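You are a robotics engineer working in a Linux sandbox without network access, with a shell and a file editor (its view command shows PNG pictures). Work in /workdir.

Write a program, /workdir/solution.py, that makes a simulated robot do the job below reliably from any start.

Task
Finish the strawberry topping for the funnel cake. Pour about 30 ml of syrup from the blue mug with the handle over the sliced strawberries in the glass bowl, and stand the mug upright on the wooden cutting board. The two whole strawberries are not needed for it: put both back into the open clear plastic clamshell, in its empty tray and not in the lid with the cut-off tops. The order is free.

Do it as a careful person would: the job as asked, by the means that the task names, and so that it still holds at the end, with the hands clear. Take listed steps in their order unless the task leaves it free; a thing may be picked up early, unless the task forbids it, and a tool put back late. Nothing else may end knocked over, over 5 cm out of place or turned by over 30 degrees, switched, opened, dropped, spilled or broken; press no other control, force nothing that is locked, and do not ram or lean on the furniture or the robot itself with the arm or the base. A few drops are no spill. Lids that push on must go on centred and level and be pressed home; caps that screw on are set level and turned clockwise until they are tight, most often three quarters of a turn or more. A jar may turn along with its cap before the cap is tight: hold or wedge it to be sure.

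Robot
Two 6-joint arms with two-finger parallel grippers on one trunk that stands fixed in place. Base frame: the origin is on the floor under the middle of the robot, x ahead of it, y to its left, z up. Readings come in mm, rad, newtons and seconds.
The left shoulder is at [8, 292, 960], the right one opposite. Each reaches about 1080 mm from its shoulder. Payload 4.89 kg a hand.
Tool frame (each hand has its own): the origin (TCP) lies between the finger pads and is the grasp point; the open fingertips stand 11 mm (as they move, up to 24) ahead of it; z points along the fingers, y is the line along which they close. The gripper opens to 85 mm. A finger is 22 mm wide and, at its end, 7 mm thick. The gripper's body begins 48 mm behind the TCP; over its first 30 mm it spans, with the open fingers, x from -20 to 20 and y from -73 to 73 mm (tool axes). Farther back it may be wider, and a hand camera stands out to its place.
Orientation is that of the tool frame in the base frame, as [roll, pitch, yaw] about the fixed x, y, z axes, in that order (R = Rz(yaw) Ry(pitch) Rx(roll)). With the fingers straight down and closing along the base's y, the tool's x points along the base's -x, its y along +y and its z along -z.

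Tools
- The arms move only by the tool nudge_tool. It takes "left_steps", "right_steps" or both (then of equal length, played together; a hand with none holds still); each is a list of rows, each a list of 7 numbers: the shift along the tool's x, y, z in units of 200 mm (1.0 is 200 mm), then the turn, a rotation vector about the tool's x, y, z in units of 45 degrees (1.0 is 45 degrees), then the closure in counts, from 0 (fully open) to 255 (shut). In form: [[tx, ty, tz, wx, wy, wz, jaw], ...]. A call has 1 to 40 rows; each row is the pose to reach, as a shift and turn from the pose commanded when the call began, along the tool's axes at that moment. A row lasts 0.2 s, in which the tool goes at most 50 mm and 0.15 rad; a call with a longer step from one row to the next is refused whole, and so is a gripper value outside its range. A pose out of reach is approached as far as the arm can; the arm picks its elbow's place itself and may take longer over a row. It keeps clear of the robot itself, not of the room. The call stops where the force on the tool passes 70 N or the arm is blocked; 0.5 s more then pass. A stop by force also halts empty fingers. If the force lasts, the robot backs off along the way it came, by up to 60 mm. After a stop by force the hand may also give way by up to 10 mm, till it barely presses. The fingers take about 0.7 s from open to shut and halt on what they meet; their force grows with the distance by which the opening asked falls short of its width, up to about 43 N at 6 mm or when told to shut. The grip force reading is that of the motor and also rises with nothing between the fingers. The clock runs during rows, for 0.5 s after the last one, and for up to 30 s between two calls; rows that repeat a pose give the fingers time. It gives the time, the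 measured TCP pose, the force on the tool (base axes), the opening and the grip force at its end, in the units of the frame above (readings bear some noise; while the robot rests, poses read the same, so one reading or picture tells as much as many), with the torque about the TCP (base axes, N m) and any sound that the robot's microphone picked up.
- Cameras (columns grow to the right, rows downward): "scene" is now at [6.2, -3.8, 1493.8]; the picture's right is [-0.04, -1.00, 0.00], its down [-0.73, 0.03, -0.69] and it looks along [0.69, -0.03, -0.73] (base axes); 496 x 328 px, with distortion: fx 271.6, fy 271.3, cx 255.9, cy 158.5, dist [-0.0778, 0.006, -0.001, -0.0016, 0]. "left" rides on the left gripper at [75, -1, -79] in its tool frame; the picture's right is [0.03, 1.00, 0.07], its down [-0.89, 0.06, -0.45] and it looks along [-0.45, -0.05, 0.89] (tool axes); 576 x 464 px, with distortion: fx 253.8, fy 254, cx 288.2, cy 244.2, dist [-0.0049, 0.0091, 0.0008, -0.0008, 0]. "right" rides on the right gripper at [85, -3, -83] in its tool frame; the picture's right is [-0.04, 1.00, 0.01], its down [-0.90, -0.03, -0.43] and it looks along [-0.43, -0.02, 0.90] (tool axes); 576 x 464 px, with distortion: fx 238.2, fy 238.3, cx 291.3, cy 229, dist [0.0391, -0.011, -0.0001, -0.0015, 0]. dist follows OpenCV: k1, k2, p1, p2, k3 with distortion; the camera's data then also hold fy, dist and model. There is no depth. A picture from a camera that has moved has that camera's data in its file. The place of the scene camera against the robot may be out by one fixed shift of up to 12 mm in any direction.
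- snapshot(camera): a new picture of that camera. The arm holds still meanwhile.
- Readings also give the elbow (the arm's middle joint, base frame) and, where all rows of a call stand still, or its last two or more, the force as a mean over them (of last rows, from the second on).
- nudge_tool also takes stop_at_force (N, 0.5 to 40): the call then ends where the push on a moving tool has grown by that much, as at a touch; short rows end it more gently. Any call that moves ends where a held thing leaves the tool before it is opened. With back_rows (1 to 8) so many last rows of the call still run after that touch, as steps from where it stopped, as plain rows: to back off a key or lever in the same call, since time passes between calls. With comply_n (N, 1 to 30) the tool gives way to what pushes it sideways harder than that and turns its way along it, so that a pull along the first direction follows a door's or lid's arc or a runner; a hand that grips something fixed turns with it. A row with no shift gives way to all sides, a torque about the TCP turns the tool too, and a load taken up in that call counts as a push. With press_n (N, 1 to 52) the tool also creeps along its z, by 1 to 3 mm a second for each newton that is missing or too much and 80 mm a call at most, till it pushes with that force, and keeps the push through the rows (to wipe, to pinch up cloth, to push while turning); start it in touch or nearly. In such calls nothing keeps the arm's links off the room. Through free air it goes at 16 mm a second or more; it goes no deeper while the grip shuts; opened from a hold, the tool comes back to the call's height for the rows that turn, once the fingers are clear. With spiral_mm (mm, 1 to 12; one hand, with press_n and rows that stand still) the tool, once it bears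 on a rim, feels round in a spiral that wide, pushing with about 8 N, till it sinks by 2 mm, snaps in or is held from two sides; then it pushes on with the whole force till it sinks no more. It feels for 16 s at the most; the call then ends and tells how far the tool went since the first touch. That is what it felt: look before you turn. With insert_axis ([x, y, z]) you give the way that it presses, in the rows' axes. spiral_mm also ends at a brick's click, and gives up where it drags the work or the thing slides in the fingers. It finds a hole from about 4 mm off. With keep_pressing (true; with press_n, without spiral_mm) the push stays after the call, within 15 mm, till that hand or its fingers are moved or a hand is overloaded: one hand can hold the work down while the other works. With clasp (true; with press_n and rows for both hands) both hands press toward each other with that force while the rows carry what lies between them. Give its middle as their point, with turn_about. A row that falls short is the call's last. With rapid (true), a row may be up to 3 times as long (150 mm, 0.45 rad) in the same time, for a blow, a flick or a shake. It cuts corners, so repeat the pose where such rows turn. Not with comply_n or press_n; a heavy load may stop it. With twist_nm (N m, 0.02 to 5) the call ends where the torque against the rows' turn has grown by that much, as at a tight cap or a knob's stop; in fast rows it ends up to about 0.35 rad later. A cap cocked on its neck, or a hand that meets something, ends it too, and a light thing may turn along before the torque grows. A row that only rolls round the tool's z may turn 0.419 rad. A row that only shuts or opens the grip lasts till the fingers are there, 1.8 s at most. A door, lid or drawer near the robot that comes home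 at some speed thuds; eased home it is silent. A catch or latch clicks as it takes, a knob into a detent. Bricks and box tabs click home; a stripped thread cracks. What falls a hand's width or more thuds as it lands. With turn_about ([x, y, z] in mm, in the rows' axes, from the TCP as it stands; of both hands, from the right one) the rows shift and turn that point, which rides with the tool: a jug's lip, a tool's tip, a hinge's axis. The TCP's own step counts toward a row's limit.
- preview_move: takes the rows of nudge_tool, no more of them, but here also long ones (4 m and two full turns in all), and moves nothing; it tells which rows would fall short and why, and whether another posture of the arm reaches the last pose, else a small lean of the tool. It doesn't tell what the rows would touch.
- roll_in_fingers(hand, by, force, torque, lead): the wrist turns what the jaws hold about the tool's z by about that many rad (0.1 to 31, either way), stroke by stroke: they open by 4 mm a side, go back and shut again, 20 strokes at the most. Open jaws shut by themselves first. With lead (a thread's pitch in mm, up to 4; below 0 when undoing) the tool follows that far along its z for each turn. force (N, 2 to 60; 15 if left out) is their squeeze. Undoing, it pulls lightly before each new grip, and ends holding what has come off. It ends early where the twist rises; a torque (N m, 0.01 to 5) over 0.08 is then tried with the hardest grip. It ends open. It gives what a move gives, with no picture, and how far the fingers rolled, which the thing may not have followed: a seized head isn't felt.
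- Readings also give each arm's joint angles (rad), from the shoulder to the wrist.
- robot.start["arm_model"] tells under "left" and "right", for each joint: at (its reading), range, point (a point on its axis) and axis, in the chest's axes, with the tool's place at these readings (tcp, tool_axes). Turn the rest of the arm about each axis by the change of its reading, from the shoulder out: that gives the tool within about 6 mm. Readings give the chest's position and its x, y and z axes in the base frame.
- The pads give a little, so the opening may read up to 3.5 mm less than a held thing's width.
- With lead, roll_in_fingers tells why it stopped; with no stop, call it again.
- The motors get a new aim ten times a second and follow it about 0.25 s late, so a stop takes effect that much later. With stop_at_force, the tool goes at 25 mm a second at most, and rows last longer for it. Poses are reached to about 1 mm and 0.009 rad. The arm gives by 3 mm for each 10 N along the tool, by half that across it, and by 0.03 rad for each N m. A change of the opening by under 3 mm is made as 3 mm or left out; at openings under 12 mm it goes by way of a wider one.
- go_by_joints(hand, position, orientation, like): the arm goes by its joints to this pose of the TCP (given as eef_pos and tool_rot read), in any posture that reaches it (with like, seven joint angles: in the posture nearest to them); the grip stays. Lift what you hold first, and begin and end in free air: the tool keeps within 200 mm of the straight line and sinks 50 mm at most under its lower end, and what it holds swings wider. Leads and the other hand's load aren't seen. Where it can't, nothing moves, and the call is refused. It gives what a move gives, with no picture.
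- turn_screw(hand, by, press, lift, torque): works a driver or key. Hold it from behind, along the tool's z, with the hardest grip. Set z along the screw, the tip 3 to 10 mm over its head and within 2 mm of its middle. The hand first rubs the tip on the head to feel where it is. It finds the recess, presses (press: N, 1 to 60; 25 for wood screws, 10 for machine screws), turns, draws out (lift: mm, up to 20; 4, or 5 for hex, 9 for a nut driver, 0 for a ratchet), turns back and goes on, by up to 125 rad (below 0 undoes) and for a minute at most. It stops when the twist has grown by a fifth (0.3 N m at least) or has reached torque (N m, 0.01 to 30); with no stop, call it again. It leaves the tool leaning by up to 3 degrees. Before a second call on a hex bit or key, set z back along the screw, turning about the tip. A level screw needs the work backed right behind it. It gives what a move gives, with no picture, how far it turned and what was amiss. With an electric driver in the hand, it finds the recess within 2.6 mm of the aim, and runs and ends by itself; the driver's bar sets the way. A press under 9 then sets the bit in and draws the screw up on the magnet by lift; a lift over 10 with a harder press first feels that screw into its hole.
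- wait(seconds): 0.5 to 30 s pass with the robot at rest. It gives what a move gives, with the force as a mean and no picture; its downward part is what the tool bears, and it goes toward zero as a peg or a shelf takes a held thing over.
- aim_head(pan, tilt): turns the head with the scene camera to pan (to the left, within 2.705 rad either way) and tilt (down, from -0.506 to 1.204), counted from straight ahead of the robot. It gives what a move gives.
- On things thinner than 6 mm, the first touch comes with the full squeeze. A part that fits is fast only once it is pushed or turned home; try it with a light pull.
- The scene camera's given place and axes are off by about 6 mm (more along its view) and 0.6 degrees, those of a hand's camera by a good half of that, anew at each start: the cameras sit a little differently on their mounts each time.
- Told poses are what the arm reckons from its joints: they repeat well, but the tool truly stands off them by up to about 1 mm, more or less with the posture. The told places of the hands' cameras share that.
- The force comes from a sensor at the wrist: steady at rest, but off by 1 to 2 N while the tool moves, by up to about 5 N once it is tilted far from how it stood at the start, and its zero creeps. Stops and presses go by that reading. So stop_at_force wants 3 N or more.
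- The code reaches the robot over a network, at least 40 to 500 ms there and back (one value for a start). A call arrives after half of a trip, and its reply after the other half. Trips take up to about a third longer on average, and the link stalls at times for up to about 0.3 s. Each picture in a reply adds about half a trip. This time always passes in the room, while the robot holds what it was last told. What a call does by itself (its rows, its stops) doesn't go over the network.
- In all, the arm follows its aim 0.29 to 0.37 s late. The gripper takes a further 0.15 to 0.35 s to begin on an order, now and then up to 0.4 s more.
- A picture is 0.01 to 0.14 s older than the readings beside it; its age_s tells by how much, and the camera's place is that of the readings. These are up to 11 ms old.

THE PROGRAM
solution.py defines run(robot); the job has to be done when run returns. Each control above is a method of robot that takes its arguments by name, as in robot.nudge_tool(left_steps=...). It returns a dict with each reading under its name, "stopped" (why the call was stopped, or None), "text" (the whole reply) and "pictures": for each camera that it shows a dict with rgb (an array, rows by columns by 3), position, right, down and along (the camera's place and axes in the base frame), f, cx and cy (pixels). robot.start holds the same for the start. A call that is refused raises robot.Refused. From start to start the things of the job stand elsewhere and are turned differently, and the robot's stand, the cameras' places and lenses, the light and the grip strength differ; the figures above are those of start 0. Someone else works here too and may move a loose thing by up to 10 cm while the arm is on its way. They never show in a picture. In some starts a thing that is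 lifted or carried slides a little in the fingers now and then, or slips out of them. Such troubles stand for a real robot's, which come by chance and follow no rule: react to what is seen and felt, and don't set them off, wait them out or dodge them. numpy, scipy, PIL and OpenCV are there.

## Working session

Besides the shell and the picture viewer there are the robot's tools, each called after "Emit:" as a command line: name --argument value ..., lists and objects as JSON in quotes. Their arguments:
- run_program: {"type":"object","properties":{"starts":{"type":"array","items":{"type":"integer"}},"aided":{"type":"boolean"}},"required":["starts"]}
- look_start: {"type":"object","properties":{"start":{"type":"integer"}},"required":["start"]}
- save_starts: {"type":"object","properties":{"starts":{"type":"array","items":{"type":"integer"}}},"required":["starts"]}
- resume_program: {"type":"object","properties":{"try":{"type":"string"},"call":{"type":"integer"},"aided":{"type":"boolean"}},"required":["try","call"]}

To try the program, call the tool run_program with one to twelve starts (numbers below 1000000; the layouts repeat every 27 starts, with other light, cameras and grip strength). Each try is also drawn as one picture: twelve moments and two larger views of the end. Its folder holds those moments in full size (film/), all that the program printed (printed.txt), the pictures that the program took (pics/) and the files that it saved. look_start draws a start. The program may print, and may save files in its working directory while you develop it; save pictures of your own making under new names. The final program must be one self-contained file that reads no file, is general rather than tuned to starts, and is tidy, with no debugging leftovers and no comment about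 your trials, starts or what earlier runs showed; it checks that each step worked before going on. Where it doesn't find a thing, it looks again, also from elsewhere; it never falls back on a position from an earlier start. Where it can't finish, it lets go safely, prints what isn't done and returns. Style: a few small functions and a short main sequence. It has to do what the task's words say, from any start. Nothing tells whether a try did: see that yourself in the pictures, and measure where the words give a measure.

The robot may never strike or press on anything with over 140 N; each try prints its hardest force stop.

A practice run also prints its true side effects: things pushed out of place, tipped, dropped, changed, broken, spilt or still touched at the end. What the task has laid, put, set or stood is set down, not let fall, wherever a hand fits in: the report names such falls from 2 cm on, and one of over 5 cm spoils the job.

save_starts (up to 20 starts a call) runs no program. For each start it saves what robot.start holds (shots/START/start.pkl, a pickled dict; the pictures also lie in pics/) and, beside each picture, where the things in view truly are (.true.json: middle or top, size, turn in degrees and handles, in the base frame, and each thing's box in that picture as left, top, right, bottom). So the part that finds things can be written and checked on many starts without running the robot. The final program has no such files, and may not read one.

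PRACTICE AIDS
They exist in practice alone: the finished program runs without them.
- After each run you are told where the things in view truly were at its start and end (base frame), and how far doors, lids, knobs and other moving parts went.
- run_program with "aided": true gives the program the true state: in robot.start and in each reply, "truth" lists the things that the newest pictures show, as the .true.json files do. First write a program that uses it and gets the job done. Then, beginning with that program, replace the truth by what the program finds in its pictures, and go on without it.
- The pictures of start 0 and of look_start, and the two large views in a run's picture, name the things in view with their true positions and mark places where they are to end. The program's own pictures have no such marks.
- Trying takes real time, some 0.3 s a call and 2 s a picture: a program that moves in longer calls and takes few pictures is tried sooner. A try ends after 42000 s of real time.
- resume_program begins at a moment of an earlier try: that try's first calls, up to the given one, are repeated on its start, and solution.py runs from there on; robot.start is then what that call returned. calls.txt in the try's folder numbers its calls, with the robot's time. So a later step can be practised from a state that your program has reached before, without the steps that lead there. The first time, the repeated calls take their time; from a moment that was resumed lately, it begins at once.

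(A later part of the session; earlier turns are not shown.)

Emit:
run_program --starts '[54,82,83,85,59,61,63,64,65,66,67,68]'

```text
start 54: the program ran to its end; ended at 622 s after 392 calls; force stops 0; side effects: slice was pushed out of place; slice was pushed out of place; slice was pushed out of place; slice was pushed out of place; slice was pushed out of place; slice was pushed out of place; picture: runs/014_start54/film.png
truly, at the start (base frame, mm): mug middle [547.0, -404.0, 950.0], turned -129.0 degrees; glass bowl middle [888.0, -92.0, 946.0], turned -89.0 degrees; cutting board top [802.0, -123.0, 920.0], turned -89.0 degrees; strawberry middle [598.0, 18.0, 915.0], turned -89.0 degrees; strawberry clamshell middle [1086.0, 354.0, 921.0], turned 104.0 degrees; strawberry middle [588.0, 357.0, 923.0], turned 79.0 degrees
truly, at the end (base frame, mm): mug middle [789.0, -229.0, 968.0], turned -103.0 degrees; glass bowl middle [887.0, -91.0, 946.0], turned -91.0 degrees; cutting board top [802.0, -123.0, 920.0], turned -89.0 degrees; strawberry middle [1107.0, 342.0, 917.0], turned 78.0 degrees; strawberry clamshell middle [1086.0, 354.0, 921.0], turned 104.0 degrees; strawberry middle [588.0, 357.0, 923.0], turned 79.0 degrees
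truly, parts that move: top utensil unit drawer slides from 0 (shut) to 475 (open) mm: 0 at the start, 0 to 0 on the way, 0 at the end; clamshell lid turns from 0 (shut) to 180 (open) degrees: 178.7 at the start, 178.7 to 179 on the way, 179 at the end; left island cupboard door turns from 0 (shut) to 108 (open) degrees: 0 at the start, 0 to 0 on the way, 0 at the end; top cutlery unit drawer slides from 0 (shut) to 475 (open) mm: 0 at the start, 0 to 0 on the way, 0 at the end; second cutlery unit drawer slides from 0 (shut) to 475 (open) mm: 0 at the start, 0 to 0 on the way, 0 at the end
Trouble: a place is out of reach
Trouble: a place is out of reach
Trouble: a place is out of reach
Trouble: only 17 ml are poured so far
Trouble: a place is out of reach
Trouble: a place is out of reach
Trouble: a place is out of reach
Trouble: a place is out of reach
Trouble: a place is out of reach
Trouble: a place is out of reach
Trouble: a place is out of reach
Trouble: a place is out of reach
Trouble: a place is out of reach
Trouble: a place is out of reach
Trouble: a place is out of reach
Trouble: a place is out of reach
Trouble: a place is out of reach
Trouble: a place is out of reach
Not done: put both whole strawberries into the clamshell's tray
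Not done: pour the syrup and stand the mug on the board

start 82: the program ran to its end; ended at 375 s after 212 calls; force stops 0; side effects: berry broken; berry broken; picture: runs/014_start82/film.png
truly, at the start (base frame, mm): mug middle [634.0, -481.0, 939.0], turned -90.0 degrees; glass bowl middle [863.0, -68.0, 935.0], turned -87.0 degrees; cutting board top [778.0, -102.0, 910.0], turned -87.0 degrees; strawberry middle [569.0, 32.0, 904.0], turned -87.0 degrees; strawberry clamshell middle [688.0, 274.0, 910.0], turned 116.0 degrees; strawberry middle [407.0, 223.0, 913.0], turned -158.0 degrees; strawberry top middle [589.0, 332.0, 902.0], turned 96.0 degrees; strawberry top middle [562.0, 383.0, 904.0], turned 99.0 degrees; strawberry top middle [586.0, 390.0, 913.0], turned 81.0 degrees; strawberry top middle [607.0, 366.0, 902.0], turned 100.0 degrees; strawberry top middle [644.0, 356.0, 902.0], turned 107.0 degrees; clamshell lid middle [633.0, 388.0, 905.0], turned to 180.0 degrees (shut 0.0, open 180.0)
truly, at the end (base frame, mm): mug middle [781.0, -205.0, 957.0], turned -58.0 degrees; glass bowl middle [863.0, -68.0, 935.0], turned -87.0 degrees; cutting board top [778.0, -102.0, 910.0], turned -87.0 degrees; strawberry middle [714.0, 286.0, 906.0], turned 70.0 degrees; strawberry clamshell middle [689.0, 274.0, 910.0], turned 116.0 degrees; strawberry middle [676.0, 240.0, 904.0], turned 46.0 degrees; strawberry top middle [563.0, 382.0, 904.0], turned 99.0 degrees; strawberry top middle [587.0, 390.0, 913.0], turned 81.0 degrees
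truly, parts that move: clamshell lid turns from 0 (shut) to 180 (open) degrees: 180 at the start, 180 to 180 on the way, 180 at the end; kitchen scale tare button slides from 0 (shut) to 2 (open) mm: -0 at the start, -0 to -0 on the way, -0 at the end; top utensil unit drawer slides from 0 (shut) to 475 (open) mm: 0 at the start, 0 to 0 on the way, 0 at the end; scraps tub lid turns from 0 (shut) to 108 (open) degrees: -0 at the start, -0 to -0 on the way, -0 at the end; scraps tub handle turns from -138 (shut) to 138 (open) degrees: -138 at the start, -138 to -138 on the way, -138 at the end; top cutlery unit drawer slides from 0 (shut) to 475 (open) mm: 0 at the start, 0 to 0 on the way, 0 at the end; second utensil unit drawer slides from 0 (shut) to 475 (open) mm: 0 at the start, 0 to 0 on the way, 0 at the end
Trouble: the strawberry has been moved
Trouble: the strawberry has been moved
Both strawberries lie in the tray.
Poured 28 ml; the mug stands on the board.

start 83: the program ran to its end; ended at 266 s after 186 calls; force stops 0; side effects: none; picture: runs/014_start83/film.png
truly, at the start (base frame, mm): mug middle [414.0, -450.0, 944.0], turned 93.0 degrees; glass bowl middle [796.0, -201.0, 940.0], turned -97.0 degrees; cutting board top [706.0, -221.0, 914.0], turned -97.0 degrees; strawberry middle [522.0, -54.0, 909.0], turned -97.0 degrees; strawberry clamshell middle [1033.0, 179.0, 915.0], turned 19.0 degrees; strawberry middle [525.0, 52.0, 917.0], turned 3.0 degrees; strawberry slice middle [757.0, -237.0, 960.0], turned -128.0 degrees; strawberry slice middle [755.0, -194.0, 954.0], turned -7.0 degrees
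truly, at the end (base frame, mm): mug middle [701.0, -304.0, 962.0], turned 62.0 degrees; glass bowl middle [796.0, -201.0, 940.0], turned -97.0 degrees; cutting board top [706.0, -221.0, 914.0], turned -97.0 degrees; strawberry middle [1035.0, 208.0, 911.0], turned 75.0 degrees; strawberry clamshell middle [1032.0, 179.0, 915.0], turned 19.0 degrees; strawberry middle [1017.0, 152.0, 911.0], turned 101.0 degrees
truly, parts that move: top utensil unit drawer slides from 0 (shut) to 475 (open) mm: 0 at the start, 0 to 0 on the way, 0 at the end; scraps tub lid turns from 0 (shut) to 108 (open) degrees: -0 at the start, -0 to -0 on the way, -0 at the end; top cutlery unit drawer slides from 0 (shut) to 475 (open) mm: 0 at the start, 0 to 0 on the way, 0 at the end; clamshell lid turns from 0 (shut) to 180 (open) degrees: 180 at the start, 180 to 180 on the way, 180 at the end; scraps tub handle turns from -138 (shut) to 138 (open) degrees: -138 at the start, -138 to -138 on the way, -138 at the end; left island cupboard door turns from 0 (shut) to 108 (open) degrees: 0 at the start, 0 to 0 on the way, 0 at the end
Trouble: the strawberry has been moved
Both strawberries lie in the tray.
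Poured 30 ml; the mug stands on the board.

start 85: the program ran to its end; ended at 287 s after 166 calls; force stops 0; side effects: none; picture: runs/014_start85/film.png
truly, at the start (base frame, mm): mug middle [519.0, -262.0, 941.0], turned 169.0 degrees; glass bowl middle [819.0, -244.0, 936.0], turned -95.0 degrees; cutting board top [730.0, -265.0, 911.0], turned -95.0 degrees; strawberry middle [542.0, -104.0, 906.0], turned -95.0 degrees; strawberry clamshell middle [927.0, 220.0, 912.0], turned -133.0 degrees; strawberry middle [473.0, 27.0, 914.0], turned 144.0 degrees; strawberry slice middle [781.0, -281.0, 957.0], turned -126.0 degrees; strawberry slice middle [778.0, -237.0, 951.0], turned -5.0 degrees; strawberry slice middle [791.0, -222.0, 949.0], turned 152.0 degrees; strawberry slice middle [805.0, -276.0, 952.0], turned 6.0 degrees; strawberry slice middle [803.0, -243.0, 947.0], turned -6.0 degrees; strawberry slice middle [816.0, -239.0, 953.0], turned -87.0 degrees; strawberry slice middle [806.0, -209.0, 943.0], turned -52.0 degrees; strawberry slice middle [825.0, -277.0, 949.0], turned -37.0 degrees; strawberry slice middle [821.0, -216.0, 950.0], turned 105.0 degrees; strawberry slice middle [833.0, -255.0, 953.0], turned 122.0 degrees
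truly, at the end (base frame, mm): mug middle [718.0, -330.0, 959.0], turned 58.0 degrees; glass bowl middle [819.0, -243.0, 936.0], turned -95.0 degrees; cutting board top [730.0, -265.0, 911.0], turned -95.0 degrees; strawberry middle [939.0, 160.0, 910.0], turned -118.0 degrees; strawberry clamshell middle [927.0, 220.0, 912.0], turned -133.0 degrees; strawberry middle [921.0, 218.0, 907.0], turned 85.0 degrees
truly, parts that move: clamshell lid turns from 0 (shut) to 180 (open) degrees: 180 at the start, 180 to 180 on the way, 180 at the end
Both strawberries lie in the tray.
Poured 35 ml; the mug stands on the board.

start 59: the program ran to its end; ended at 243 s after 170 calls; force stops 0; side effects: none; picture: runs/014_start59/film.png
truly, at the start (base frame, mm): mug middle [448.0, -424.0, 956.0], turned 157.0 degrees; glass bowl middle [817.0, -209.0, 952.0], turned -97.0 degrees; cutting board top [727.0, -228.0, 926.0], turned -97.0 degrees; strawberry middle [544.0, -61.0, 921.0], turned -97.0 degrees; strawberry clamshell middle [759.0, 226.0, 928.0], turned 116.0 degrees; strawberry middle [520.0, 148.0, 929.0], turned 56.0 degrees; strawberry slice middle [778.0, -245.0, 972.0], turned -128.0 degrees; strawberry slice middle [777.0, -202.0, 966.0], turned -7.0 degrees; strawberry slice middle [802.0, -241.0, 967.0], turned 4.0 degrees; strawberry slice middle [789.0, -187.0, 964.0], turned 150.0 degrees; strawberry slice middle [801.0, -208.0, 962.0], turned -8.0 degrees; strawberry slice middle [814.0, -204.0, 968.0], turned -89.0 degrees; strawberry slice middle [823.0, -242.0, 964.0], turned -39.0 degrees; strawberry slice middle [805.0, -174.0, 958.0], turned -54.0 degrees; strawberry slice middle [831.0, -221.0, 968.0],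 turned 120.0 degrees; strawberry slice middle [820.0, -182.0, 965.0], turned 103.0 degrees
truly, at the end (base frame, mm): mug middle [695.0, -327.0, 974.0], turned -150.0 degrees; glass bowl middle [817.0, -209.0, 952.0], turned -97.0 degrees; cutting board top [727.0, -228.0, 926.0], turned -97.0 degrees; strawberry middle [741.0, 229.0, 923.0], turned 69.0 degrees; strawberry clamshell middle [759.0, 226.0, 927.0], turned 115.0 degrees; strawberry middle [810.0, 230.0, 925.0], turned 164.0 degrees; teaspoon middle [674.0, -552.0, 915.0], turned -27.0 degrees
truly, parts that move: clamshell lid turns from 0 (shut) to 180 (open) degrees: 180 at the start, 179.2 to 180 on the way, 179.3 at the end; scraps tub lid turns from 0 (shut) to 108 (open) degrees: -0 at the start, -0 to -0 on the way, -0 at the end; scraps tub handle turns from -138 (shut) to 138 (open) degrees: -138 at the start, -138 to -138 on the way, -138 at the end; top utensil unit drawer slides from 0 (shut) to 475 (open) mm: 0 at the start, 0 to 0 on the way, 0 at the end
Both strawberries lie in the tray.
Poured 30 ml; the mug stands on the board.

start 61: the program ran to its end; ended at 711 s after 329 calls; force stops 0; side effects: slice broken; berry broken; slice was pushed out of place; picture: runs/014_start61/film.png
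truly, at the start (base frame, mm): mug middle [560.0, -353.0, 940.0], turned -88.0 degrees; glass bowl middle [868.0, -82.0, 936.0], turned -89.0 degrees; cutting board top [782.0, -113.0, 911.0], turned -89.0 degrees; strawberry middle [577.0, 26.0, 905.0], turned -89.0 degrees; strawberry clamshell middle [683.0, 318.0, 911.0], turned 92.0 degrees; strawberry middle [715.0, 204.0, 914.0], turned -155.0 degrees
truly, at the end (base frame, mm): mug middle [780.0, -231.0, 958.0], turned -77.0 degrees; glass bowl middle [868.0, -82.0, 936.0], turned -89.0 degrees; cutting board top [782.0, -113.0, 911.0], turned -89.0 degrees; strawberry middle [712.0, 319.0, 907.0], turned 74.0 degrees; strawberry clamshell middle [683.0, 318.0, 911.0], turned 92.0 degrees; strawberry middle [715.0, 204.0, 914.0], turned -155.0 degrees; strawberry top middle [614.0, 471.0, 903.0], turned 70.0 degrees; strawberry top middle [639.0, 466.0, 916.0], turned 55.0 degrees
truly, parts that move: clamshell lid turns from 0 (shut) to 180 (open) degrees: 178.9 at the start, 178.9 to 178.9 on the way, 178.9 at the end; scraps tub lid turns from 0 (shut) to 108 (open) degrees: -0 at the start, -0 to -0 on the way, -0 at the end; scraps tub handle turns from -138 (shut) to 138 (open) degrees: -138 at the start, -138 to -138 on the way, -138 at the end; top utensil unit drawer slides from 0 (shut) to 475 (open) mm: 0 at the start, 0 to 0 on the way, 0 at the end
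Trouble: the strawberry has been moved
Trouble: the strawberry has been moved
Trouble: the strawberry has been moved
Poured 29 ml; the mug stands on the board.
Trouble: the fingers missed the strawberry
Trouble: the fingers missed the strawberry
Trouble: the fingers missed the strawberry
Trouble: the fingers missed the strawberry
Trouble: the fingers missed the strawberry
Trouble: the fingers missed the strawberry
Not done: put both whole strawberries into the clamshell's tray

start 63: the program ran to its end; ended at 399 s after 236 calls; force stops 0; side effects: none; picture: runs/014_start63/film.png
truly, at the start (base frame, mm): mug middle [473.0, -553.0, 952.0], turned -149.0 degrees; glass bowl middle [809.0, -204.0, 948.0], turned -92.0 degrees; cutting board top [722.0, -231.0, 922.0], turned -92.0 degrees; strawberry middle [525.0, -81.0, 917.0], turned -92.0 degrees; strawberry clamshell middle [988.0, 135.0, 923.0], turned 122.0 degrees; strawberry middle [691.0, 84.0, 925.0], turned 73.0 degrees; strawberry slice middle [774.0, -243.0, 968.0], turned -123.0 degrees; strawberry slice middle [769.0, -200.0, 962.0], turned -2.0 degrees; strawberry slice middle [797.0, -238.0, 963.0], turned 9.0 degrees; strawberry slice middle [780.0, -185.0, 960.0], turned 155.0 degrees; strawberry slice middle [793.0, -204.0, 958.0], turned -3.0 degrees; strawberry slice middle [806.0, -200.0, 964.0], turned -84.0 degrees; strawberry slice middle [818.0, -237.0, 960.0], turned -34.0 degrees; strawberry slice middle [794.0, -170.0, 954.0], turned -49.0 degrees; strawberry slice middle [824.0, -215.0, 964.0], turned 125.0 degrees; strawberry slice middle [810.0, -177.0, 961.0], turned 108.0 degrees
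truly, at the end (base frame, mm): mug middle [704.0, -338.0, 970.0], turned -116.0 degrees; glass bowl middle [810.0, -204.0, 948.0], turned -92.0 degrees; cutting board top [722.0, -231.0, 922.0], turned -92.0 degrees; strawberry middle [1014.0, 133.0, 922.0], turned 84.0 degrees; strawberry clamshell middle [988.0, 135.0, 923.0], turned 122.0 degrees; strawberry middle [922.0, 119.0, 919.0], turned 28.0 degrees
truly, parts that move: top utensil unit drawer slides from 0 (shut) to 475 (open) mm: 0 at the start, 0 to 0 on the way, 0 at the end; clamshell lid turns from 0 (shut) to 180 (open) degrees: 180 at the start, 180 to 180 on the way, 180 at the end; left island cupboard door turns from 0 (shut) to 108 (open) degrees: 0 at the start, 0 to 0 on the way, 0 at the end; top cutlery unit drawer slides from 0 (shut) to 475 (open) mm: 0 at the start, 0 to 0 on the way, 0 at the end; scraps tub lid turns from 0 (shut) to 108 (open) degrees: -0 at the start, -0 to -0 on the way, -0 at the end; second utensil unit drawer slides from 0 (shut) to 475 (open) mm: 0 at the start, 0 to 0 on the way, 0 at the end
Trouble: the strawberry has been moved
Trouble: the strawberry has been moved
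Trouble: the strawberry has been moved
Poured 30 ml; the mug stands on the board.
Trouble: the strawberry has been moved
Both strawberries lie in the tray.

start 64: the program ran to its end; ended at 361 s after 254 calls; force stops 0; side effects: slice was pushed out of place; slice was pushed out of place; slice was pushed out of place; slice was pushed out of place; slice was pushed out of place; slice was pushed out of place; picture: runs/014_start64/film.png
truly, at the start (base frame, mm): mug middle [626.0, -268.0, 956.0], turned -54.0 degrees; glass bowl middle [909.0, -23.0, 952.0], turned -85.0 degrees; cutting board top [824.0, -60.0, 927.0], turned -85.0 degrees; strawberry middle [611.0, 67.0, 921.0], turned -85.0 degrees; strawberry clamshell middle [1095.0, 403.0, 927.0], turned -116.0 degrees; strawberry middle [514.0, 328.0, 929.0], turned 106.0 degrees
truly, at the end (base frame, mm): mug middle [838.0, -164.0, 974.0], turned -63.0 degrees; glass bowl middle [909.0, -23.0, 952.0], turned -85.0 degrees; cutting board top [824.0, -60.0, 927.0], turned -85.0 degrees; strawberry middle [1119.0, 385.0, 927.0], turned 95.0 degrees; strawberry clamshell middle [1095.0, 404.0, 927.0], turned -116.0 degrees; strawberry middle [1022.0, 416.0, 924.0], turned -173.0 degrees
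truly, parts that move: clamshell lid turns from 0 (shut) to 180 (open) degrees: 180 at the start, 180 to 180 on the way, 180 at the end; scraps tub lid turns from 0 (shut) to 108 (open) degrees: -0 at the start, -0 to -0 on the way, -0 at the end; scraps tub handle turns from -138 (shut) to 138 (open) degrees: -138 at the start, -138 to -138 on the way, -138 at the end; top cutlery unit drawer slides from 0 (shut) to 475 (open) mm: 0 at the start, 0 to 0 on the way, 0 at the end; second cutlery unit drawer slides from 0 (shut) to 475 (open) mm: 0 at the start, 0 to 0 on the way, 0 at the end; kitchen scale tare button slides from 0 (shut) to 2 (open) mm: -0 at the start, -0 to -0 on the way, -0 at the end; top utensil unit drawer slides from 0 (shut) to 475 (open) mm: 0 at the start, 0 to 0 on the way, 0 at the end
Trouble: the strawberry has been moved
Trouble: the strawberry has been moved
Trouble: the strawberry has been moved
Poured 33 ml; the mug stands on the board.
Both strawberries lie in the tray.

start 65: the program ran to its end; ended at 236 s after 164 calls; force stops 0; side effects: none; picture: runs/014_start65/film.png
truly, at the start (base frame, mm): mug middle [565.0, -312.0, 940.0], turned 159.0 degrees; glass bowl middle [853.0, -122.0, 936.0], turned -89.0 degrees; cutting board top [766.0, -152.0, 910.0], turned -89.0 degrees; strawberry middle [563.0, -10.0, 905.0], turned -89.0 degrees; strawberry clamshell middle [751.0, 335.0, 911.0], turned -68.0 degrees; strawberry middle [505.0, 20.0, 913.0], turned -25.0 degrees
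truly, at the end (base frame, mm): mug middle [769.0, -227.0, 958.0], turned 67.0 degrees; glass bowl middle [853.0, -122.0, 936.0], turned -89.0 degrees; cutting board top [766.0, -152.0, 910.0], turned -89.0 degrees; strawberry middle [748.0, 335.0, 907.0], turned 79.0 degrees; strawberry clamshell middle [751.0, 335.0, 911.0], turned -68.0 degrees; strawberry middle [814.0, 340.0, 908.0], turned 75.0 degrees
truly, parts that move: clamshell lid turns from 0 (shut) to 180 (open) degrees: 180 at the start, 180 to 180 on the way, 180 at the end; top cutlery unit drawer slides from 0 (shut) to 475 (open) mm: 0 at the start, 0 to 0 on the way, 0 at the end; top utensil unit drawer slides from 0 (shut) to 475 (open) mm: 0 at the start, 0 to 0 on the way, 0 at the end
Both strawberries lie in the tray.
Poured 37 ml; the mug stands on the board.

start 66: the program ran to its end; ended at 408 s after 239 calls; force stops 0; side effects: berry broken; picture: runs/014_start66/film.png
truly, at the start (base frame, mm): mug middle [504.0, -223.0, 949.0], turned -9.0 degrees; glass bowl middle [875.0, -171.0, 944.0], turned -93.0 degrees; cutting board top [786.0, -195.0, 919.0], turned -93.0 degrees; strawberry middle [592.0, -41.0, 914.0], turned -93.0 degrees; strawberry clamshell middle [1064.0, 169.0, 920.0], turned -42.0 degrees; strawberry middle [440.0, -30.0, 922.0], turned -94.0 degrees
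truly, at the end (base frame, mm): mug middle [782.0, -313.0, 967.0], turned -71.0 degrees; glass bowl middle [875.0, -171.0, 944.0], turned -93.0 degrees; cutting board top [786.0, -195.0, 919.0], turned -93.0 degrees; strawberry middle [1086.0, 172.0, 919.0], turned 85.0 degrees; strawberry clamshell middle [1064.0, 169.0, 920.0], turned -42.0 degrees; strawberry middle [1028.0, 149.0, 917.0], turned -42.0 degrees
truly, parts that move: top cutlery unit drawer slides from 0 (shut) to 475 (open) mm: 0 at the start, 0 to 0 on the way, 0 at the end; scraps tub lid turns from 0 (shut) to 108 (open) degrees: -0 at the start, -0 to -0 on the way, -0 at the end; clamshell lid turns from 0 (shut) to 180 (open) degrees: 180 at the start, 180 to 180 on the way, 180 at the end; left island cupboard door turns from 0 (shut) to 108 (open) degrees: 0 at the start, 0 to 0 on the way, 0 at the end
Trouble: the strawberry has been moved
Trouble: the strawberry has been moved
Trouble: the strawberry has been moved
Poured 30 ml; the mug stands on the board.
Both strawberries lie in the tray.

start 67: the program ran to its end; ended at 37 s after 26 calls; force stops 0; side effects: none; picture: runs/014_start67/film.png
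truly, at the start (base frame, mm): mug middle [574.0, -522.0, 954.0], turned -138.0 degrees; glass bowl middle [840.0, -111.0, 949.0], turned -84.0 degrees; cutting board top [756.0, -149.0, 924.0], turned -84.0 degrees; strawberry middle [541.0, -26.0, 919.0], turned -84.0 degrees; strawberry clamshell middle [894.0, 346.0, 925.0], turned 25.0 degrees; strawberry middle [485.0, 242.0, 927.0], turned -176.0 degrees
truly, at the end (base frame, mm): mug middle [574.0, -522.0, 954.0], turned -138.0 degrees; glass bowl middle [840.0, -111.0, 949.0], turned -84.0 degrees; cutting board top [756.0, -149.0, 924.0], turned -84.0 degrees; strawberry middle [541.0, -26.0, 919.0], turned -84.0 degrees; strawberry clamshell middle [894.0, 346.0, 925.0], turned 25.0 degrees; strawberry middle [485.0, 242.0, 927.0], turned -176.0 degrees
Trouble: the bowl is not in sight
Trouble: the bowl is not in sight
Trouble: the bowl is not in sight
Not done: put both whole strawberries into the clamshell's tray
Not done: pour the syrup and stand the mug on the board

start 68: the program ran to its end; ended at 308 s after 199 calls; force stops 0; side effects: none; picture: runs/014_start68/film.png
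truly, at the start (base frame, mm): mug middle [427.0, -270.0, 950.0], turned 134.0 degrees; glass bowl middle [757.0, -97.0, 946.0], turned -87.0 degrees; cutting board top [672.0, -131.0, 921.0], turned -87.0 degrees; strawberry middle [463.0, 2.0, 915.0], turned -87.0 degrees; strawberry clamshell middle [1011.0, 304.0, 921.0], turned -24.0 degrees; strawberry middle [494.0, 205.0, 924.0], turned 134.0 degrees
truly, at the end (base frame, mm): mug middle [682.0, -212.0, 968.0], turned 71.0 degrees; glass bowl middle [757.0, -97.0, 946.0], turned -87.0 degrees; cutting board top [672.0, -131.0, 921.0], turned -87.0 degrees; strawberry middle [1030.0, 333.0, 917.0], turned 84.0 degrees; strawberry clamshell middle [1011.0, 304.0, 921.0], turned -24.0 degrees; strawberry middle [1018.0, 274.0, 919.0], turned 177.0 degrees; teaspoon middle [642.0, -552.0, 910.0], turned -24.0 degrees
truly, parts that move: scraps tub lid turns from 0 (shut) to 108 (open) degrees: -0 at the start, -0 to -0 on the way, -0 at the end; scraps tub handle turns from -138 (shut) to 138 (open) degrees: -138 at the start, -138 to -138 on the way, -138 at the end; clamshell lid turns from 0 (shut) to 180 (open) degrees: 180 at the start, 180 to 180 on the way, 180 at the end; second cutlery unit drawer slides from 0 (shut) to 475 (open) mm: 0 at the start, 0 to 0 on the way, 0 at the end
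Trouble: the strawberry has been moved
Trouble: a place is out of reach
Both strawberries lie in the tray.
Poured 30 ml; the mug stands on the board.
```

```bash
cd /workdir; ls -la --time-style=full-iso runs/014*/notes.txt | cut -c30-; for s in 82 66 61; do echo == $s; grep -E "^left at|TROUBLE|^berry|^counter" runs/014_start$s/notes.txt | sed -E 's/\[-?[0-9.]+, -?[0-9.]+, 0.0, [^]]*\]//' | awk '!/ 8[45]\.[0-9] 0\.[0-9] /' | cut -c1-130 | head -64; done
```

```text
5 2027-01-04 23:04:13.653682079 +0000 runs/014_start54/notes.txt
4 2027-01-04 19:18:26.179896521 +0000 runs/014_start59/notes.txt
5 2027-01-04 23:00:45.536591402 +0000 runs/014_start61/notes.txt
1 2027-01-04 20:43:51.541249383 +0000 runs/014_start63/notes.txt
4 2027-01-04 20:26:23.493863172 +0000 runs/014_start64/notes.txt
7 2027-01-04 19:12:58.753881318 +0000 runs/014_start65/notes.txt
4 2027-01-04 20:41:58.617196801 +0000 runs/014_start66/notes.txt
1 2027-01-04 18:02:47.468793949 +0000 runs/014_start67/notes.txt
3 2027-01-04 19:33:55.830241709 +0000 runs/014_start68/notes.txt
2 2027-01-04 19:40:52.057042151 +0000 runs/014_start82/notes.txt
6 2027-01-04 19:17:17.360982482 +0000 runs/014_start83/notes.txt
3 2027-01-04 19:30:40.067358878 +0000 runs/014_start85/notes.txt
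== 82
counter 891.6 spot [ 774.5 -197.2  918. ]
berry [569.9  35.1 909.6] 27.44 36.61 -177.44 slant 2.43 -25.84
left at [ 573.7   34.8 1007.1] err [ 0.1 -0.6  0.5] 56.3 0.0  [0.6, 0.8, 0.3] None
left at [573.6  36.  976.5] err [ 0.1  0.7 -0.1] 56.3 0.1  [0.6, 0.3, 0.5] None
left at [574.   35.5 920.4] err [ 0.4 -0.5 -0.2] 56.3 0.0  [0.8, 0.7, 0.7] None
left at [574.   35.5 920.4] err [0. 0. 0.] 42.3 0.1  [1.1, 0.3, 0.5] None
left at [574.   35.5 920.4] err [0. 0. 0.] 38.4 0.1  [1.0, 0.7, 0.5] None
left at [574.   35.5 920.4] err [0. 0. 0.] 35.3 0.1  [0.7, 0.2, 0.6] None
left at [574.   35.5 920.4] err [0. 0. 0.] 32.5 0.0  [0.5, 0.6, 0.9] None
left at [574.   35.5 920.4] err [0. 0. 0.] 29.7 0.3  [0.9, 0.5, 0.7] None
left at [574.1  35.5 919.9] err [ 0.1  0.  -0.5] 26.3 0.1  [0.8, 0.5, 0.3] stopped in row 3 (left hand): the held thing left the t
left at [574.1  35.6 920. ] err [0.  0.1 0.1] 23.2 1.8  [0.7, 0.9, 0.5] None
left at [574.1  35.6 920.1] err [0.  0.  0.1] 22.1 9.9  [0.5, 0.7, 0.5] None
left at [ 573.1   35.8 1006. ] err [-0.4  0.5 -0.6] 22.1 10.0  [0.9, 1.1, -0.1] None
left at [ 509.6  355.1 1028.9] err [ 1.5 -0.5 -0.1] 22.1 9.7  [0.4, -0.4, -0.7] None
left at [ 701.9  289.3 1007.1] err [ 0.   0.4 -0.6] 22.1 10.1  [-0.1, 0.5, 0.7] None
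left at [711.8 285.9 949.3] err [-0.1 -0.1  0.7] 22.1 9.5  [-0.4, 0.6, 0.8] None
left at [711.8 285.9 923.4] err [ 0.   0.  -0.2] 22.1 9.5  [-0.3, 0.1, -0.1] None
left at [711.8 285.9 923.4] err [0. 0. 0.] 38.1 0.2  [-0.5, 0.0, 0.2] None
left at [712.  286.1 948.3] err [ 0.1  0.1 -0.3] 38.1 0.1  [0.3, 0.3, 0.2] None
left at [ 701.7  289.5 1007.9] err [-0.2  0.6  0.2] 38.1 0.1  [0.7, -0.2, -0.8] None
berry [409.  226.  909.6] 26.31 31.22 -161.4 slant 2.33 -26.04
left at [ 412.   227.8 1006.1] err [-0.1 -0.1  0. ] 56.3 0.1  [0.4, 0.9, 0.8] None
left at [412.5 227.1 977. ] err [ 0.1 -0.   0.4] 56.3 0.0  [0.5, 0.6, 0.3] None
TROUBLE the strawberry has been moved
left at [412.4 227.2 977.1] err [-0.1  0.   0. ] 70.3 0.1  [0.4, 0.4, 0.1] None
left at [ 413.1  226.9 1079.2] err [ 0.7 -0.3 -0.8] 70.3 0.0  [0.2, 0.0, -0.3] None
berry [409.4 226.2 909.6] 26.38 30.98 -160.19 slant 2.28 -26.79
left at [ 413.3  226.7 1007.3] err [ 0.4 -0.3 -0.1] 56.3 0.0  [0.5, 1.1, 0.0] None
left at [412.5 227.9 976.2] err [-0.2  0.4 -0.4] 56.3 0.0  [-0.5, 1.1, 0.9] None
TROUBLE the strawberry has been moved
left at [412.5 227.9 976.4] err [0. 0. 0.] 70.3 0.1  [-0.4, 0.9, 0.8] None
left at [ 412.2  227.7 1079.4] err [-0.3 -0.2 -0.6] 70.3 0.1  [-0.4, -0.2, 0.5] None
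berry [409.6 226.3 909.6] 26.14 30.83 -158.78 slant 2.28 -26.48
left at [ 413.4  227.4 1006.7] err [0.1 0.  0. ] 56.3 0.0  [-0.1, 0.7, 1.1] None
left at [412.6 227.8 976.3] err [-0.3  0.3 -0.3] 56.3 0.0  [0.4, 0.8, 0.1] None
left at [412.9 227.5 920.6] err [ 0.3 -0.3  0. ] 56.3 0.0  [0.3, 1.0, 0.4] None
left at [412.9 227.5 920.7] err [0.  0.  0.1] 42.3 0.1  [0.5, 0.9, 0.4] None
left at [412.9 227.5 920.7] err [0. 0. 0.] 38.4 0.1  [0.0, 0.4, 0.3] None
left at [412.9 227.5 920.7] err [0. 0. 0.] 35.3 0.0  [0.0, 0.9, 0.2] None
left at [412.9 227.5 920.7] err [0. 0. 0.] 32.5 0.0  [0.0, 0.4, 0.3] None
left at [412.9 227.5 920.7] err [0. 0. 0.] 29.1 0.0  [0.3, 0.8, 0.4] None
left at [412.9 227.5 920.7] err [0. 0. 0.] 26.3 0.7  [0.4, 0.9, 0.0] None
left at [412.9 227.5 921.1] err [0.  0.  0.4] 23.2 0.1  [0.2, 0.8, 0.1] stopped in row 3 (left hand): the held thing left the tool
left at [412.9 227.5 921.1] err [0. 0. 0.] 20.4 0.5  [0.4, 0.9, 0.3] None
left at [412.7 227.5 920.8] err [-0.2  0.  -0.3] 18.8 10.0  [-0.2, 0.7, 0.4] None
left at [ 412.6  227.3 1006.8] err [-0.3 -0.2  0.2] 18.8 9.9  [-0.2, 0.5, 0.2] None
left at [ 512.9  349.  1029.6] err [1.  0.  0.6] 18.8 10.2  [0.0, -0.6, 1.1] None
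left at [ 650.4  256.7 1006.8] err [-0.5 -0.6 -0.9] 18.8 9.7  [0.4, 0.4, -0.1] None
left at [660.3 254.3 948.6] err [-0.4  0.6  0. ] 18.8 9.8  [-0.1, -0.1, 0.0] None
left at [660.5 254.4 923.4] err [ 0.2  0.1 -0.2] 18.8 10.3  [-0.4, 0.9, 0.3] None
left at [660.5 254.3 923.4] err [ 0.  -0.1  0. ] 34.4 0.0  [-0.1, 0.3, 0.4] None
left at [661.  254.3 949.1] err [0.3 0.6 0.5] 34.4 0.0  [-0.6, 0.5, -0.2] None
left at [ 650.9  257.4 1007.3] err [-0.   0.1 -0.4] 34.4 0.1  [0.3, 0.7, -1.0] None
== 66
counter 901.3 spot [ 777.4 -288.7  918. ]
berry [593.1 -40.7 919.3] 27.45 37.64 175.6 slant 2.48 -25.42
left at [ 597.   -41.4 1015.9] err [ 0.1  0.  -0.1] 56.3 0.0  [0.6, -0.1, 0.1] None
left at [596.7 -41.3 986.3] err [ 0.  -0.4  0. ] 56.3 0.2  [0.5, -0.2, 0.5] None
left at [596.5 -41.2 930.9] err [-0.2  0.1  0.6] 56.3 0.1  [0.3, -0.6, 0.4] None
left at [596.5 -41.2 931. ] err [0.  0.  0.1] 42.5 0.0  [0.2, -0.4, 0.4] None
left at [596.5 -41.2 931. ] err [0. 0. 0.] 38.3 0.0  [0.1, -0.3, 0.2] None
left at [596.5 -41.2 931. ] err [0. 0. 0.] 35.3 0.0  [0.3, -0.3, 0.3] None
left at [596.5 -41.2 931. ] err [0. 0. 0.] 32.4 0.0  [0.2, -0.4, 0.4] None
left at [596.5 -41.2 931. ] err [0. 0. 0.] 29.5 0.4  [0.5, -0.3, 0.2] None
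left at [596.5 -41.2 931.2] err [0.  0.  0.2] 28.1 6.5  [0.4, -0.2, 0.8] None
left at [ 596.8  -40.5 1015.3] err [ 0.1  0.4 -1. ] 28.1 6.8  [0.3, 0.1, -0.5] None
left at [ 973.2  169.1 1040.8] err [ 0.2  0.7 -1.3] 28.1 6.7  [-0.3, 1.5, -0.1] None
left at [1040.7  206.  1005.1] err [-0.2 -0.4 -0.1] 28.1 6.1  [-0.4, 1.3, -0.4] None
left at [1077.8  195.5  959.4] err [0.1 0.5 0.2] 28.1 6.5  [-0.8, 1.7, -0.1] None
left at [1077.9  195.3  934. ] err [ 0.1 -0.2 -0.2] 28.1 6.8  [-0.5, 1.1, -0.1] None
left at [1077.9  195.3  933.9] err [ 0.   0.  -0.1] 43.9 0.0  [-0.5, 1.1, 0.2] None
left at [1078.   194.8  958.8] err [ 0.3 -0.2 -0.4] 43.9 0.0  [-0.2, 1.0, -0.5] None
left at [1040.7  206.7 1006.1] err [-0.2  0.3  0.9] 43.9 0.1  [-0.2, 1.1, -0.6] None
berry [441.8 -29.9 919.3] 26.75 30.8 82.12 slant 0.83 -29.07
left at [ 442.7  -26.4 1016.4] err [-0.1  0.  -0.2] 56.3 0.1  [0.9, 0.9, 0.4] None
left at [442.  -26.4 986.3] err [-0.2  0.   0. ] 56.3 0.0  [1.0, 0.6, 0.4] None
TROUBLE the strawberry has been moved
left at [442.  -26.5 986.4] err [0. 0. 0.] 70.4 0.0  [0.9, 0.9, 0.3] None
left at [ 442.   -25.9 1080.1] err [0.  0.6 0.1] 70.4 0.0  [0.9, 0.6, -0.3] None
berry [441.6 -30.2 919.3] 26.05 31.55 86.51 slant 0.78 -28.69
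left at [ 442.   -26.9 1016.1] err [-0.1 -0.1  0. ] 56.3 0.0  [1.2, 0.9, 0.2] None
left at [442.1 -26.6 986.6] err [0.2 0.  0.3] 56.3 0.0  [0.9, 0.8, 0.7] None
TROUBLE the strawberry has been moved
left at [442.  -26.5 986.7] err [0. 0. 0.] 70.4 0.0  [0.8, 0.6, 0.3] None
left at [ 441.9  -26.3 1079.6] err [-0.1  0.2 -0.4] 70.4 0.0  [0.5, 0.8, 0.4] None
berry [441.9 -29.8 919.3] 26.86 31.2 84.54 slant 0.78 -28.49
left at [ 442.9  -26.1 1016.7] err [-0.1 -0.1  0. ] 56.3 0.1  [0.9, 1.1, 0.3] None
left at [442.3 -26.  985.9] err [ 0.1  0.3 -0.4] 56.3 0.1  [1.0, 1.1, 0.4] None
TROUBLE the strawberry has been moved
left at [442.3 -26.1 985.9] err [ 0.  -0.1  0. ] 70.4 0.0  [1.1, 1.0, 0.7] None
left at [ 442.6  -26.1 1079.8] err [ 0.3  0.  -0.2] 70.4 0.0  [1.0, 1.1, -0.2] None
berry [441.6 -30.  919.3] 26.08 31.04 85.27 slant 0.78 -29.28
left at [ 442.6  -26.  1016.9] err [-0.2  0.1  0.3] 56.3 0.0  [1.2, 1.1, 0.5] None
left at [441.6 -26.8 986.1] err [-0.3 -0.4 -0.2] 56.3 0.2  [1.1, 0.8, 0.5] None
left at [441.7 -26.5 930.1] err [ 0.1  0.3 -0.2] 56.3 0.1  [1.1, 0.9, 0.8] None
left at [441.7 -26.5 930.1] err [0. 0. 0.] 42.5 0.1  [0.7, 0.8, 0.8] None
left at [441.7 -26.5 930.1] err [0. 0. 0.] 39.2 0.0  [0.8, 1.1, 0.9] None
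left at [441.7 -26.5 930.1] err [0. 0. 0.] 36.4 0.1  [1.1, 0.6, 0.7] None
left at [441.7 -26.5 930.1] err [0. 0. 0.] 32.4 0.1  [0.8, 0.9, 0.6] None
left at [441.7 -26.5 930.1] err [0. 0. 0.] 29.2 0.2  [1.1, 0.9, 0.7] None
left at [441.7 -26.5 930.1] err [0. 0. 0.] 26.5 0.2  [0.9, 0.8, 0.7] None
left at [441.7 -26.4 930.3] err [0.  0.1 0.2] 22.3 0.0  [0.8, 0.9, 0.7] stopped in row 3 (left hand): the held thing left the tool
left at [441.7 -26.4 930.4] err [0.  0.  0.1] 21.2 6.9  [0.6, 1.2, 1.0] None
left at [ 441.6  -26.3 1016.4] err [-0.3  0.1  0.1] 21.2 7.3  [0.9, 0.6, 0.0] None
left at [ 972.9  167.6 1041.1] err [ 0.6 -0.3 -1. ] 20.9 6.7  [-0.4, 1.3, 0.6] None
left at [1011.   160.2 1011.1] err [-0.4 -0.3  0.8] 20.9 6.7  [0.1, 0.9, -0.2] None
left at [1040.   150.3  957.3] err [ 0.4  0.1 -1. ] 20.9 6.3  [0.2, 1.0, 0.3] None
left at [1039.6  150.2  934. ] err [-0.4 -0.1  0.7] 20.9 6.7  [0.3, 1.0, 0.3] None
left at [1039.6  150.2  934. ] err [0. 0. 0.] 37.3 0.0  [0.5, 0.9, 0.7] None
left at [1039.6  150.2  958.3] err [ 0. -0.  0.] 37.3 0.1  [0.1, 0.8, 0.1] None
left at [1010.7  160.5 1009.2] err [-0.7  0.  -1.1] 37.3 0.0  [0.2, 0.9, -0.3] None
== 61
counter 892.0 spot [ 775.  -216.3  918. ]
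berry [576.8  28.  910. ] 28.0 36.1 179.47 slant 2.48 -25.64
left at [ 580.6   28.  1006.6] err [ 0.3 -0.2 -0.2] 56.4 0.1  [0.1, -0.8, -0.3] None
left at [580.7  28.2 977.4] err [0.4 0.1 0.4] 56.4 0.0  [0.5, -0.1, 0.0] None
left at [580.3  28.3 920.8] err [-0.4  0.1 -0.2] 56.4 0.1  [0.6, -0.4, -0.1] None
left at [580.3  28.4 920.7] err [ 0.   0.1 -0.1] 42.4 0.0  [0.8, -0.4, 0.0] None
left at [580.3  28.4 920.7] err [0. 0. 0.] 38.3 0.1  [0.6, -0.3, 0.0] None
left at [580.3  28.4 920.7] err [0. 0. 0.] 35.1 0.1  [0.8, -0.4, 0.3] None
left at [580.3  28.4 920.7] err [0. 0. 0.] 32.4 0.1  [0.6, -0.4, 0.2] None
left at [580.3  28.4 920.7] err [0. 0. 0.] 29.7 0.5  [0.6, -0.5, 0.2] None
left at [580.4  28.4 921.1] err [0.1 0.  0.4] 29.7 0.1  [0.6, -0.3, 0.2] None
left at [580.4  28.5 921.2] err [0.  0.1 0.1] 24.8 4.9  [0.9, -0.3, 0.3] None
left at [ 580.3   28.5 1006.6] err [-0.   0.4 -0.4] 24.8 4.0  [0.5, -0.5, -0.4] None
left at [ 531.5  396.7 1031.3] err [-1.3 -1.1  0.7] 24.8 4.7  [-1.0, 0.7, 0.3] None
left at [ 701.8  320.8 1008.7] err [0.5 0.1 0.6] 24.8 4.5  [0.1, 0.2, 0.1] None
left at [711.6 318.5 948.1] err [ 0.2  0.2 -0.9] 24.8 3.9  [-0.4, 0.1, 0.3] None
left at [711.4 318.9 924.3] err [-0.2  0.4  0.3] 24.8 4.1  [-0.7, 0.0, 0.5] None
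left at [711.4 318.9 924.3] err [0. 0. 0.] 40.8 0.0  [-0.5, -0.1, 0.3] None
left at [711.4 317.9 949.1] err [-0.  -0.4  0.1] 40.8 0.0  [0.2, 0.4, -0.6] None
left at [ 701.   320.4 1008.4] err [-0.3 -0.3  0.3] 40.8 0.0  [0.1, 0.0, 0.0] None
berry [715.6 206.6 910. ] 24.63 32.03 -152.44 slant 2.33 -14.08
left at [ 718.5  209.2 1007.4] err [0.  0.3 0.9] 56.4 0.0  [0.6, 0.4, 0.4] None
left at [718.8 208.5 976.1] err [ 0.1  0.2 -0.9] 56.4 0.1  [0.6, -0.1, 0.6] None
TROUBLE the strawberry has been moved
left at [718.8 208.6 976.3] err [0.  0.  0.1] 70.5 0.0  [0.8, 0.0, 0.7] None
left at [ 718.9  208.4 1079.9] err [ 0.1 -0.2 -0.1] 70.5 0.1  [0.9, -0.3, -0.2] None
berry [715.6 206.4 910. ] 24.73 31.54 -154.64 slant 2.38 -13.88
left at [ 718.7  208.3 1007.2] err [-0.2  0.   0.1] 56.4 0.1  [0.5, -0.4, 0.0] None
left at [719.  207.9 976.5] err [ 0.2 -0.  -0.5] 56.4 0.1  [1.2, -0.3, 0.4] None
TROUBLE the strawberry has been moved
left at [718.9 207.8 976.7] err [0.  0.1 0. ] 70.5 0.2  [1.1, -0.4, 0.5] None
left at [ 718.8  207.9 1080.3] err [-0.1  0.1  0.3] 70.5 0.2  [0.6, -0.7, -0.3] None
berry [715.6 206.4 910. ] 24.73 31.99 -149.94 slant 2.28 -14.79
left at [ 718.9  208.8 1007.1] err [-0.2  0.   0.1] 56.4 0.1  [0.6, -0.7, -0.1] None
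left at [718.6 207.8 977.2] err [-0.1 -0.4  0.2] 56.4 0.1  [0.2, -0.4, 0.4] None
TROUBLE the strawberry has been moved
left at [718.5 207.8 977.3] err [0. 0. 0.] 70.5 0.1  [0.4, -0.7, 0.4] None
left at [ 718.5  207.9 1079.5] err [ 0.   0.1 -0.5] 70.5 0.1  [0.7, -0.3, -0.1] None
berry [884.9 188.3 910. ] 29.42 33.18 86.08 slant 0.98 -29.96
left at [ 883.5  191.2 1007.3] err [ 0.1 -0.1 -0.9] 56.4 0.1  [-0.3, 0.4, 0.3] None
left at [883.9 191.2 977.3] err [ 0.1 -0.5  0.3] 56.4 0.0  [-0.4, -0.1, 0.4] None
left at [884.4 191.  920.6] err [ 0.5 -0.2 -0.4] 56.4 0.1  [0.3, 0.6, 0.6] None
left at [884.4 191.  920.6] err [0. 0. 0.] 42.4 0.2  [0.1, 0.6, 0.8] None
left at [884.4 191.  920.6] err [0. 0. 0.] 39.2 0.1  [0.3, 0.7, 0.7] None
left at [884.4 191.  920.6] err [0. 0. 0.] 36.5 0.0  [0.4, 0.6, 0.6] None
left at [884.4 191.  920.6] err [0. 0. 0.] 32.4 0.0  [0.1, 0.3, 0.8] None
left at [884.2 191.1 921. ] err [-0.2  0.1  0.4] 29.7 0.1  [0.4, 0.7, 2.0] None
left at [884.2 191.5 921.3] err [0.  0.4 0.3] 26.7 0.3  [-0.4, 0.4, 2.7] None
left at [884.4 191.7 922.3] err [0.2 0.2 1. ] 23.2 1.2  [0.3, 0.8, 3.7] None
left at [884.4 191.3 923.2] err [ 0.  -0.4  0.9] 17.6 0.4  [0.1, 1.5, 4.4] None
left at [884.1 192.  922.3] err [-0.3  0.7 -0.9] 15.9 0.1  [0.1, 0.3, 5.0] None
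TROUBLE the fingers missed the strawberry
left at [884.  192.  922.5] err [-0.1  0.   0.2] 30.0 0.0  [0.5, -0.1, 0.3] None
left at [ 884.6  191.  1078.4] err [ 0.6 -1.  -1.6] 30.0 0.0  [0.5, 0.0, 0.0] None
berry [886.5 185.2 910. ] 30.4 32.26 98.58 slant 0.98 -29.96
left at [ 885.5  189.1 1007.2] err [-0.2  0.4 -0.2] 55.9 0.0  [0.0, 0.4, 0.2] None
left at [885. 188. 977.] err [-0.4 -0.6  0. ] 55.9 0.0  [0.3, 0.3, 0.2] None
left at [885.2 188.4 920.7] err [ 0.2  0.4 -0.3] 55.9 0.0  [0.1, 0.2, 0.5] None
left at [885.2 188.4 920.8] err [0.  0.  0.1] 42.1 0.0  [0.3, 0.3, 0.5] None
left at [885.2 188.5 920.8] err [0.  0.1 0. ] 39.2 0.0  [0.2, 0.4, 0.7] None
left at [885.2 188.5 920.8] err [0. 0. 0.] 35.9 0.1  [0.2, 0.3, 0.5] None
left at [885.2 188.4 920.8] err [ 0.  -0.1  0. ] 32.1 0.0  [0.4, 0.4, 0.7] None
left at [885.2 188.4 920.8] err [0. 0. 0.] 29.2 0.1  [0.3, 0.3, 0.6] None
left at [885.2 188.5 921.2] err [0.  0.1 0.4] 26.5 0.2  [0.6, 0.5, 1.7] None
```

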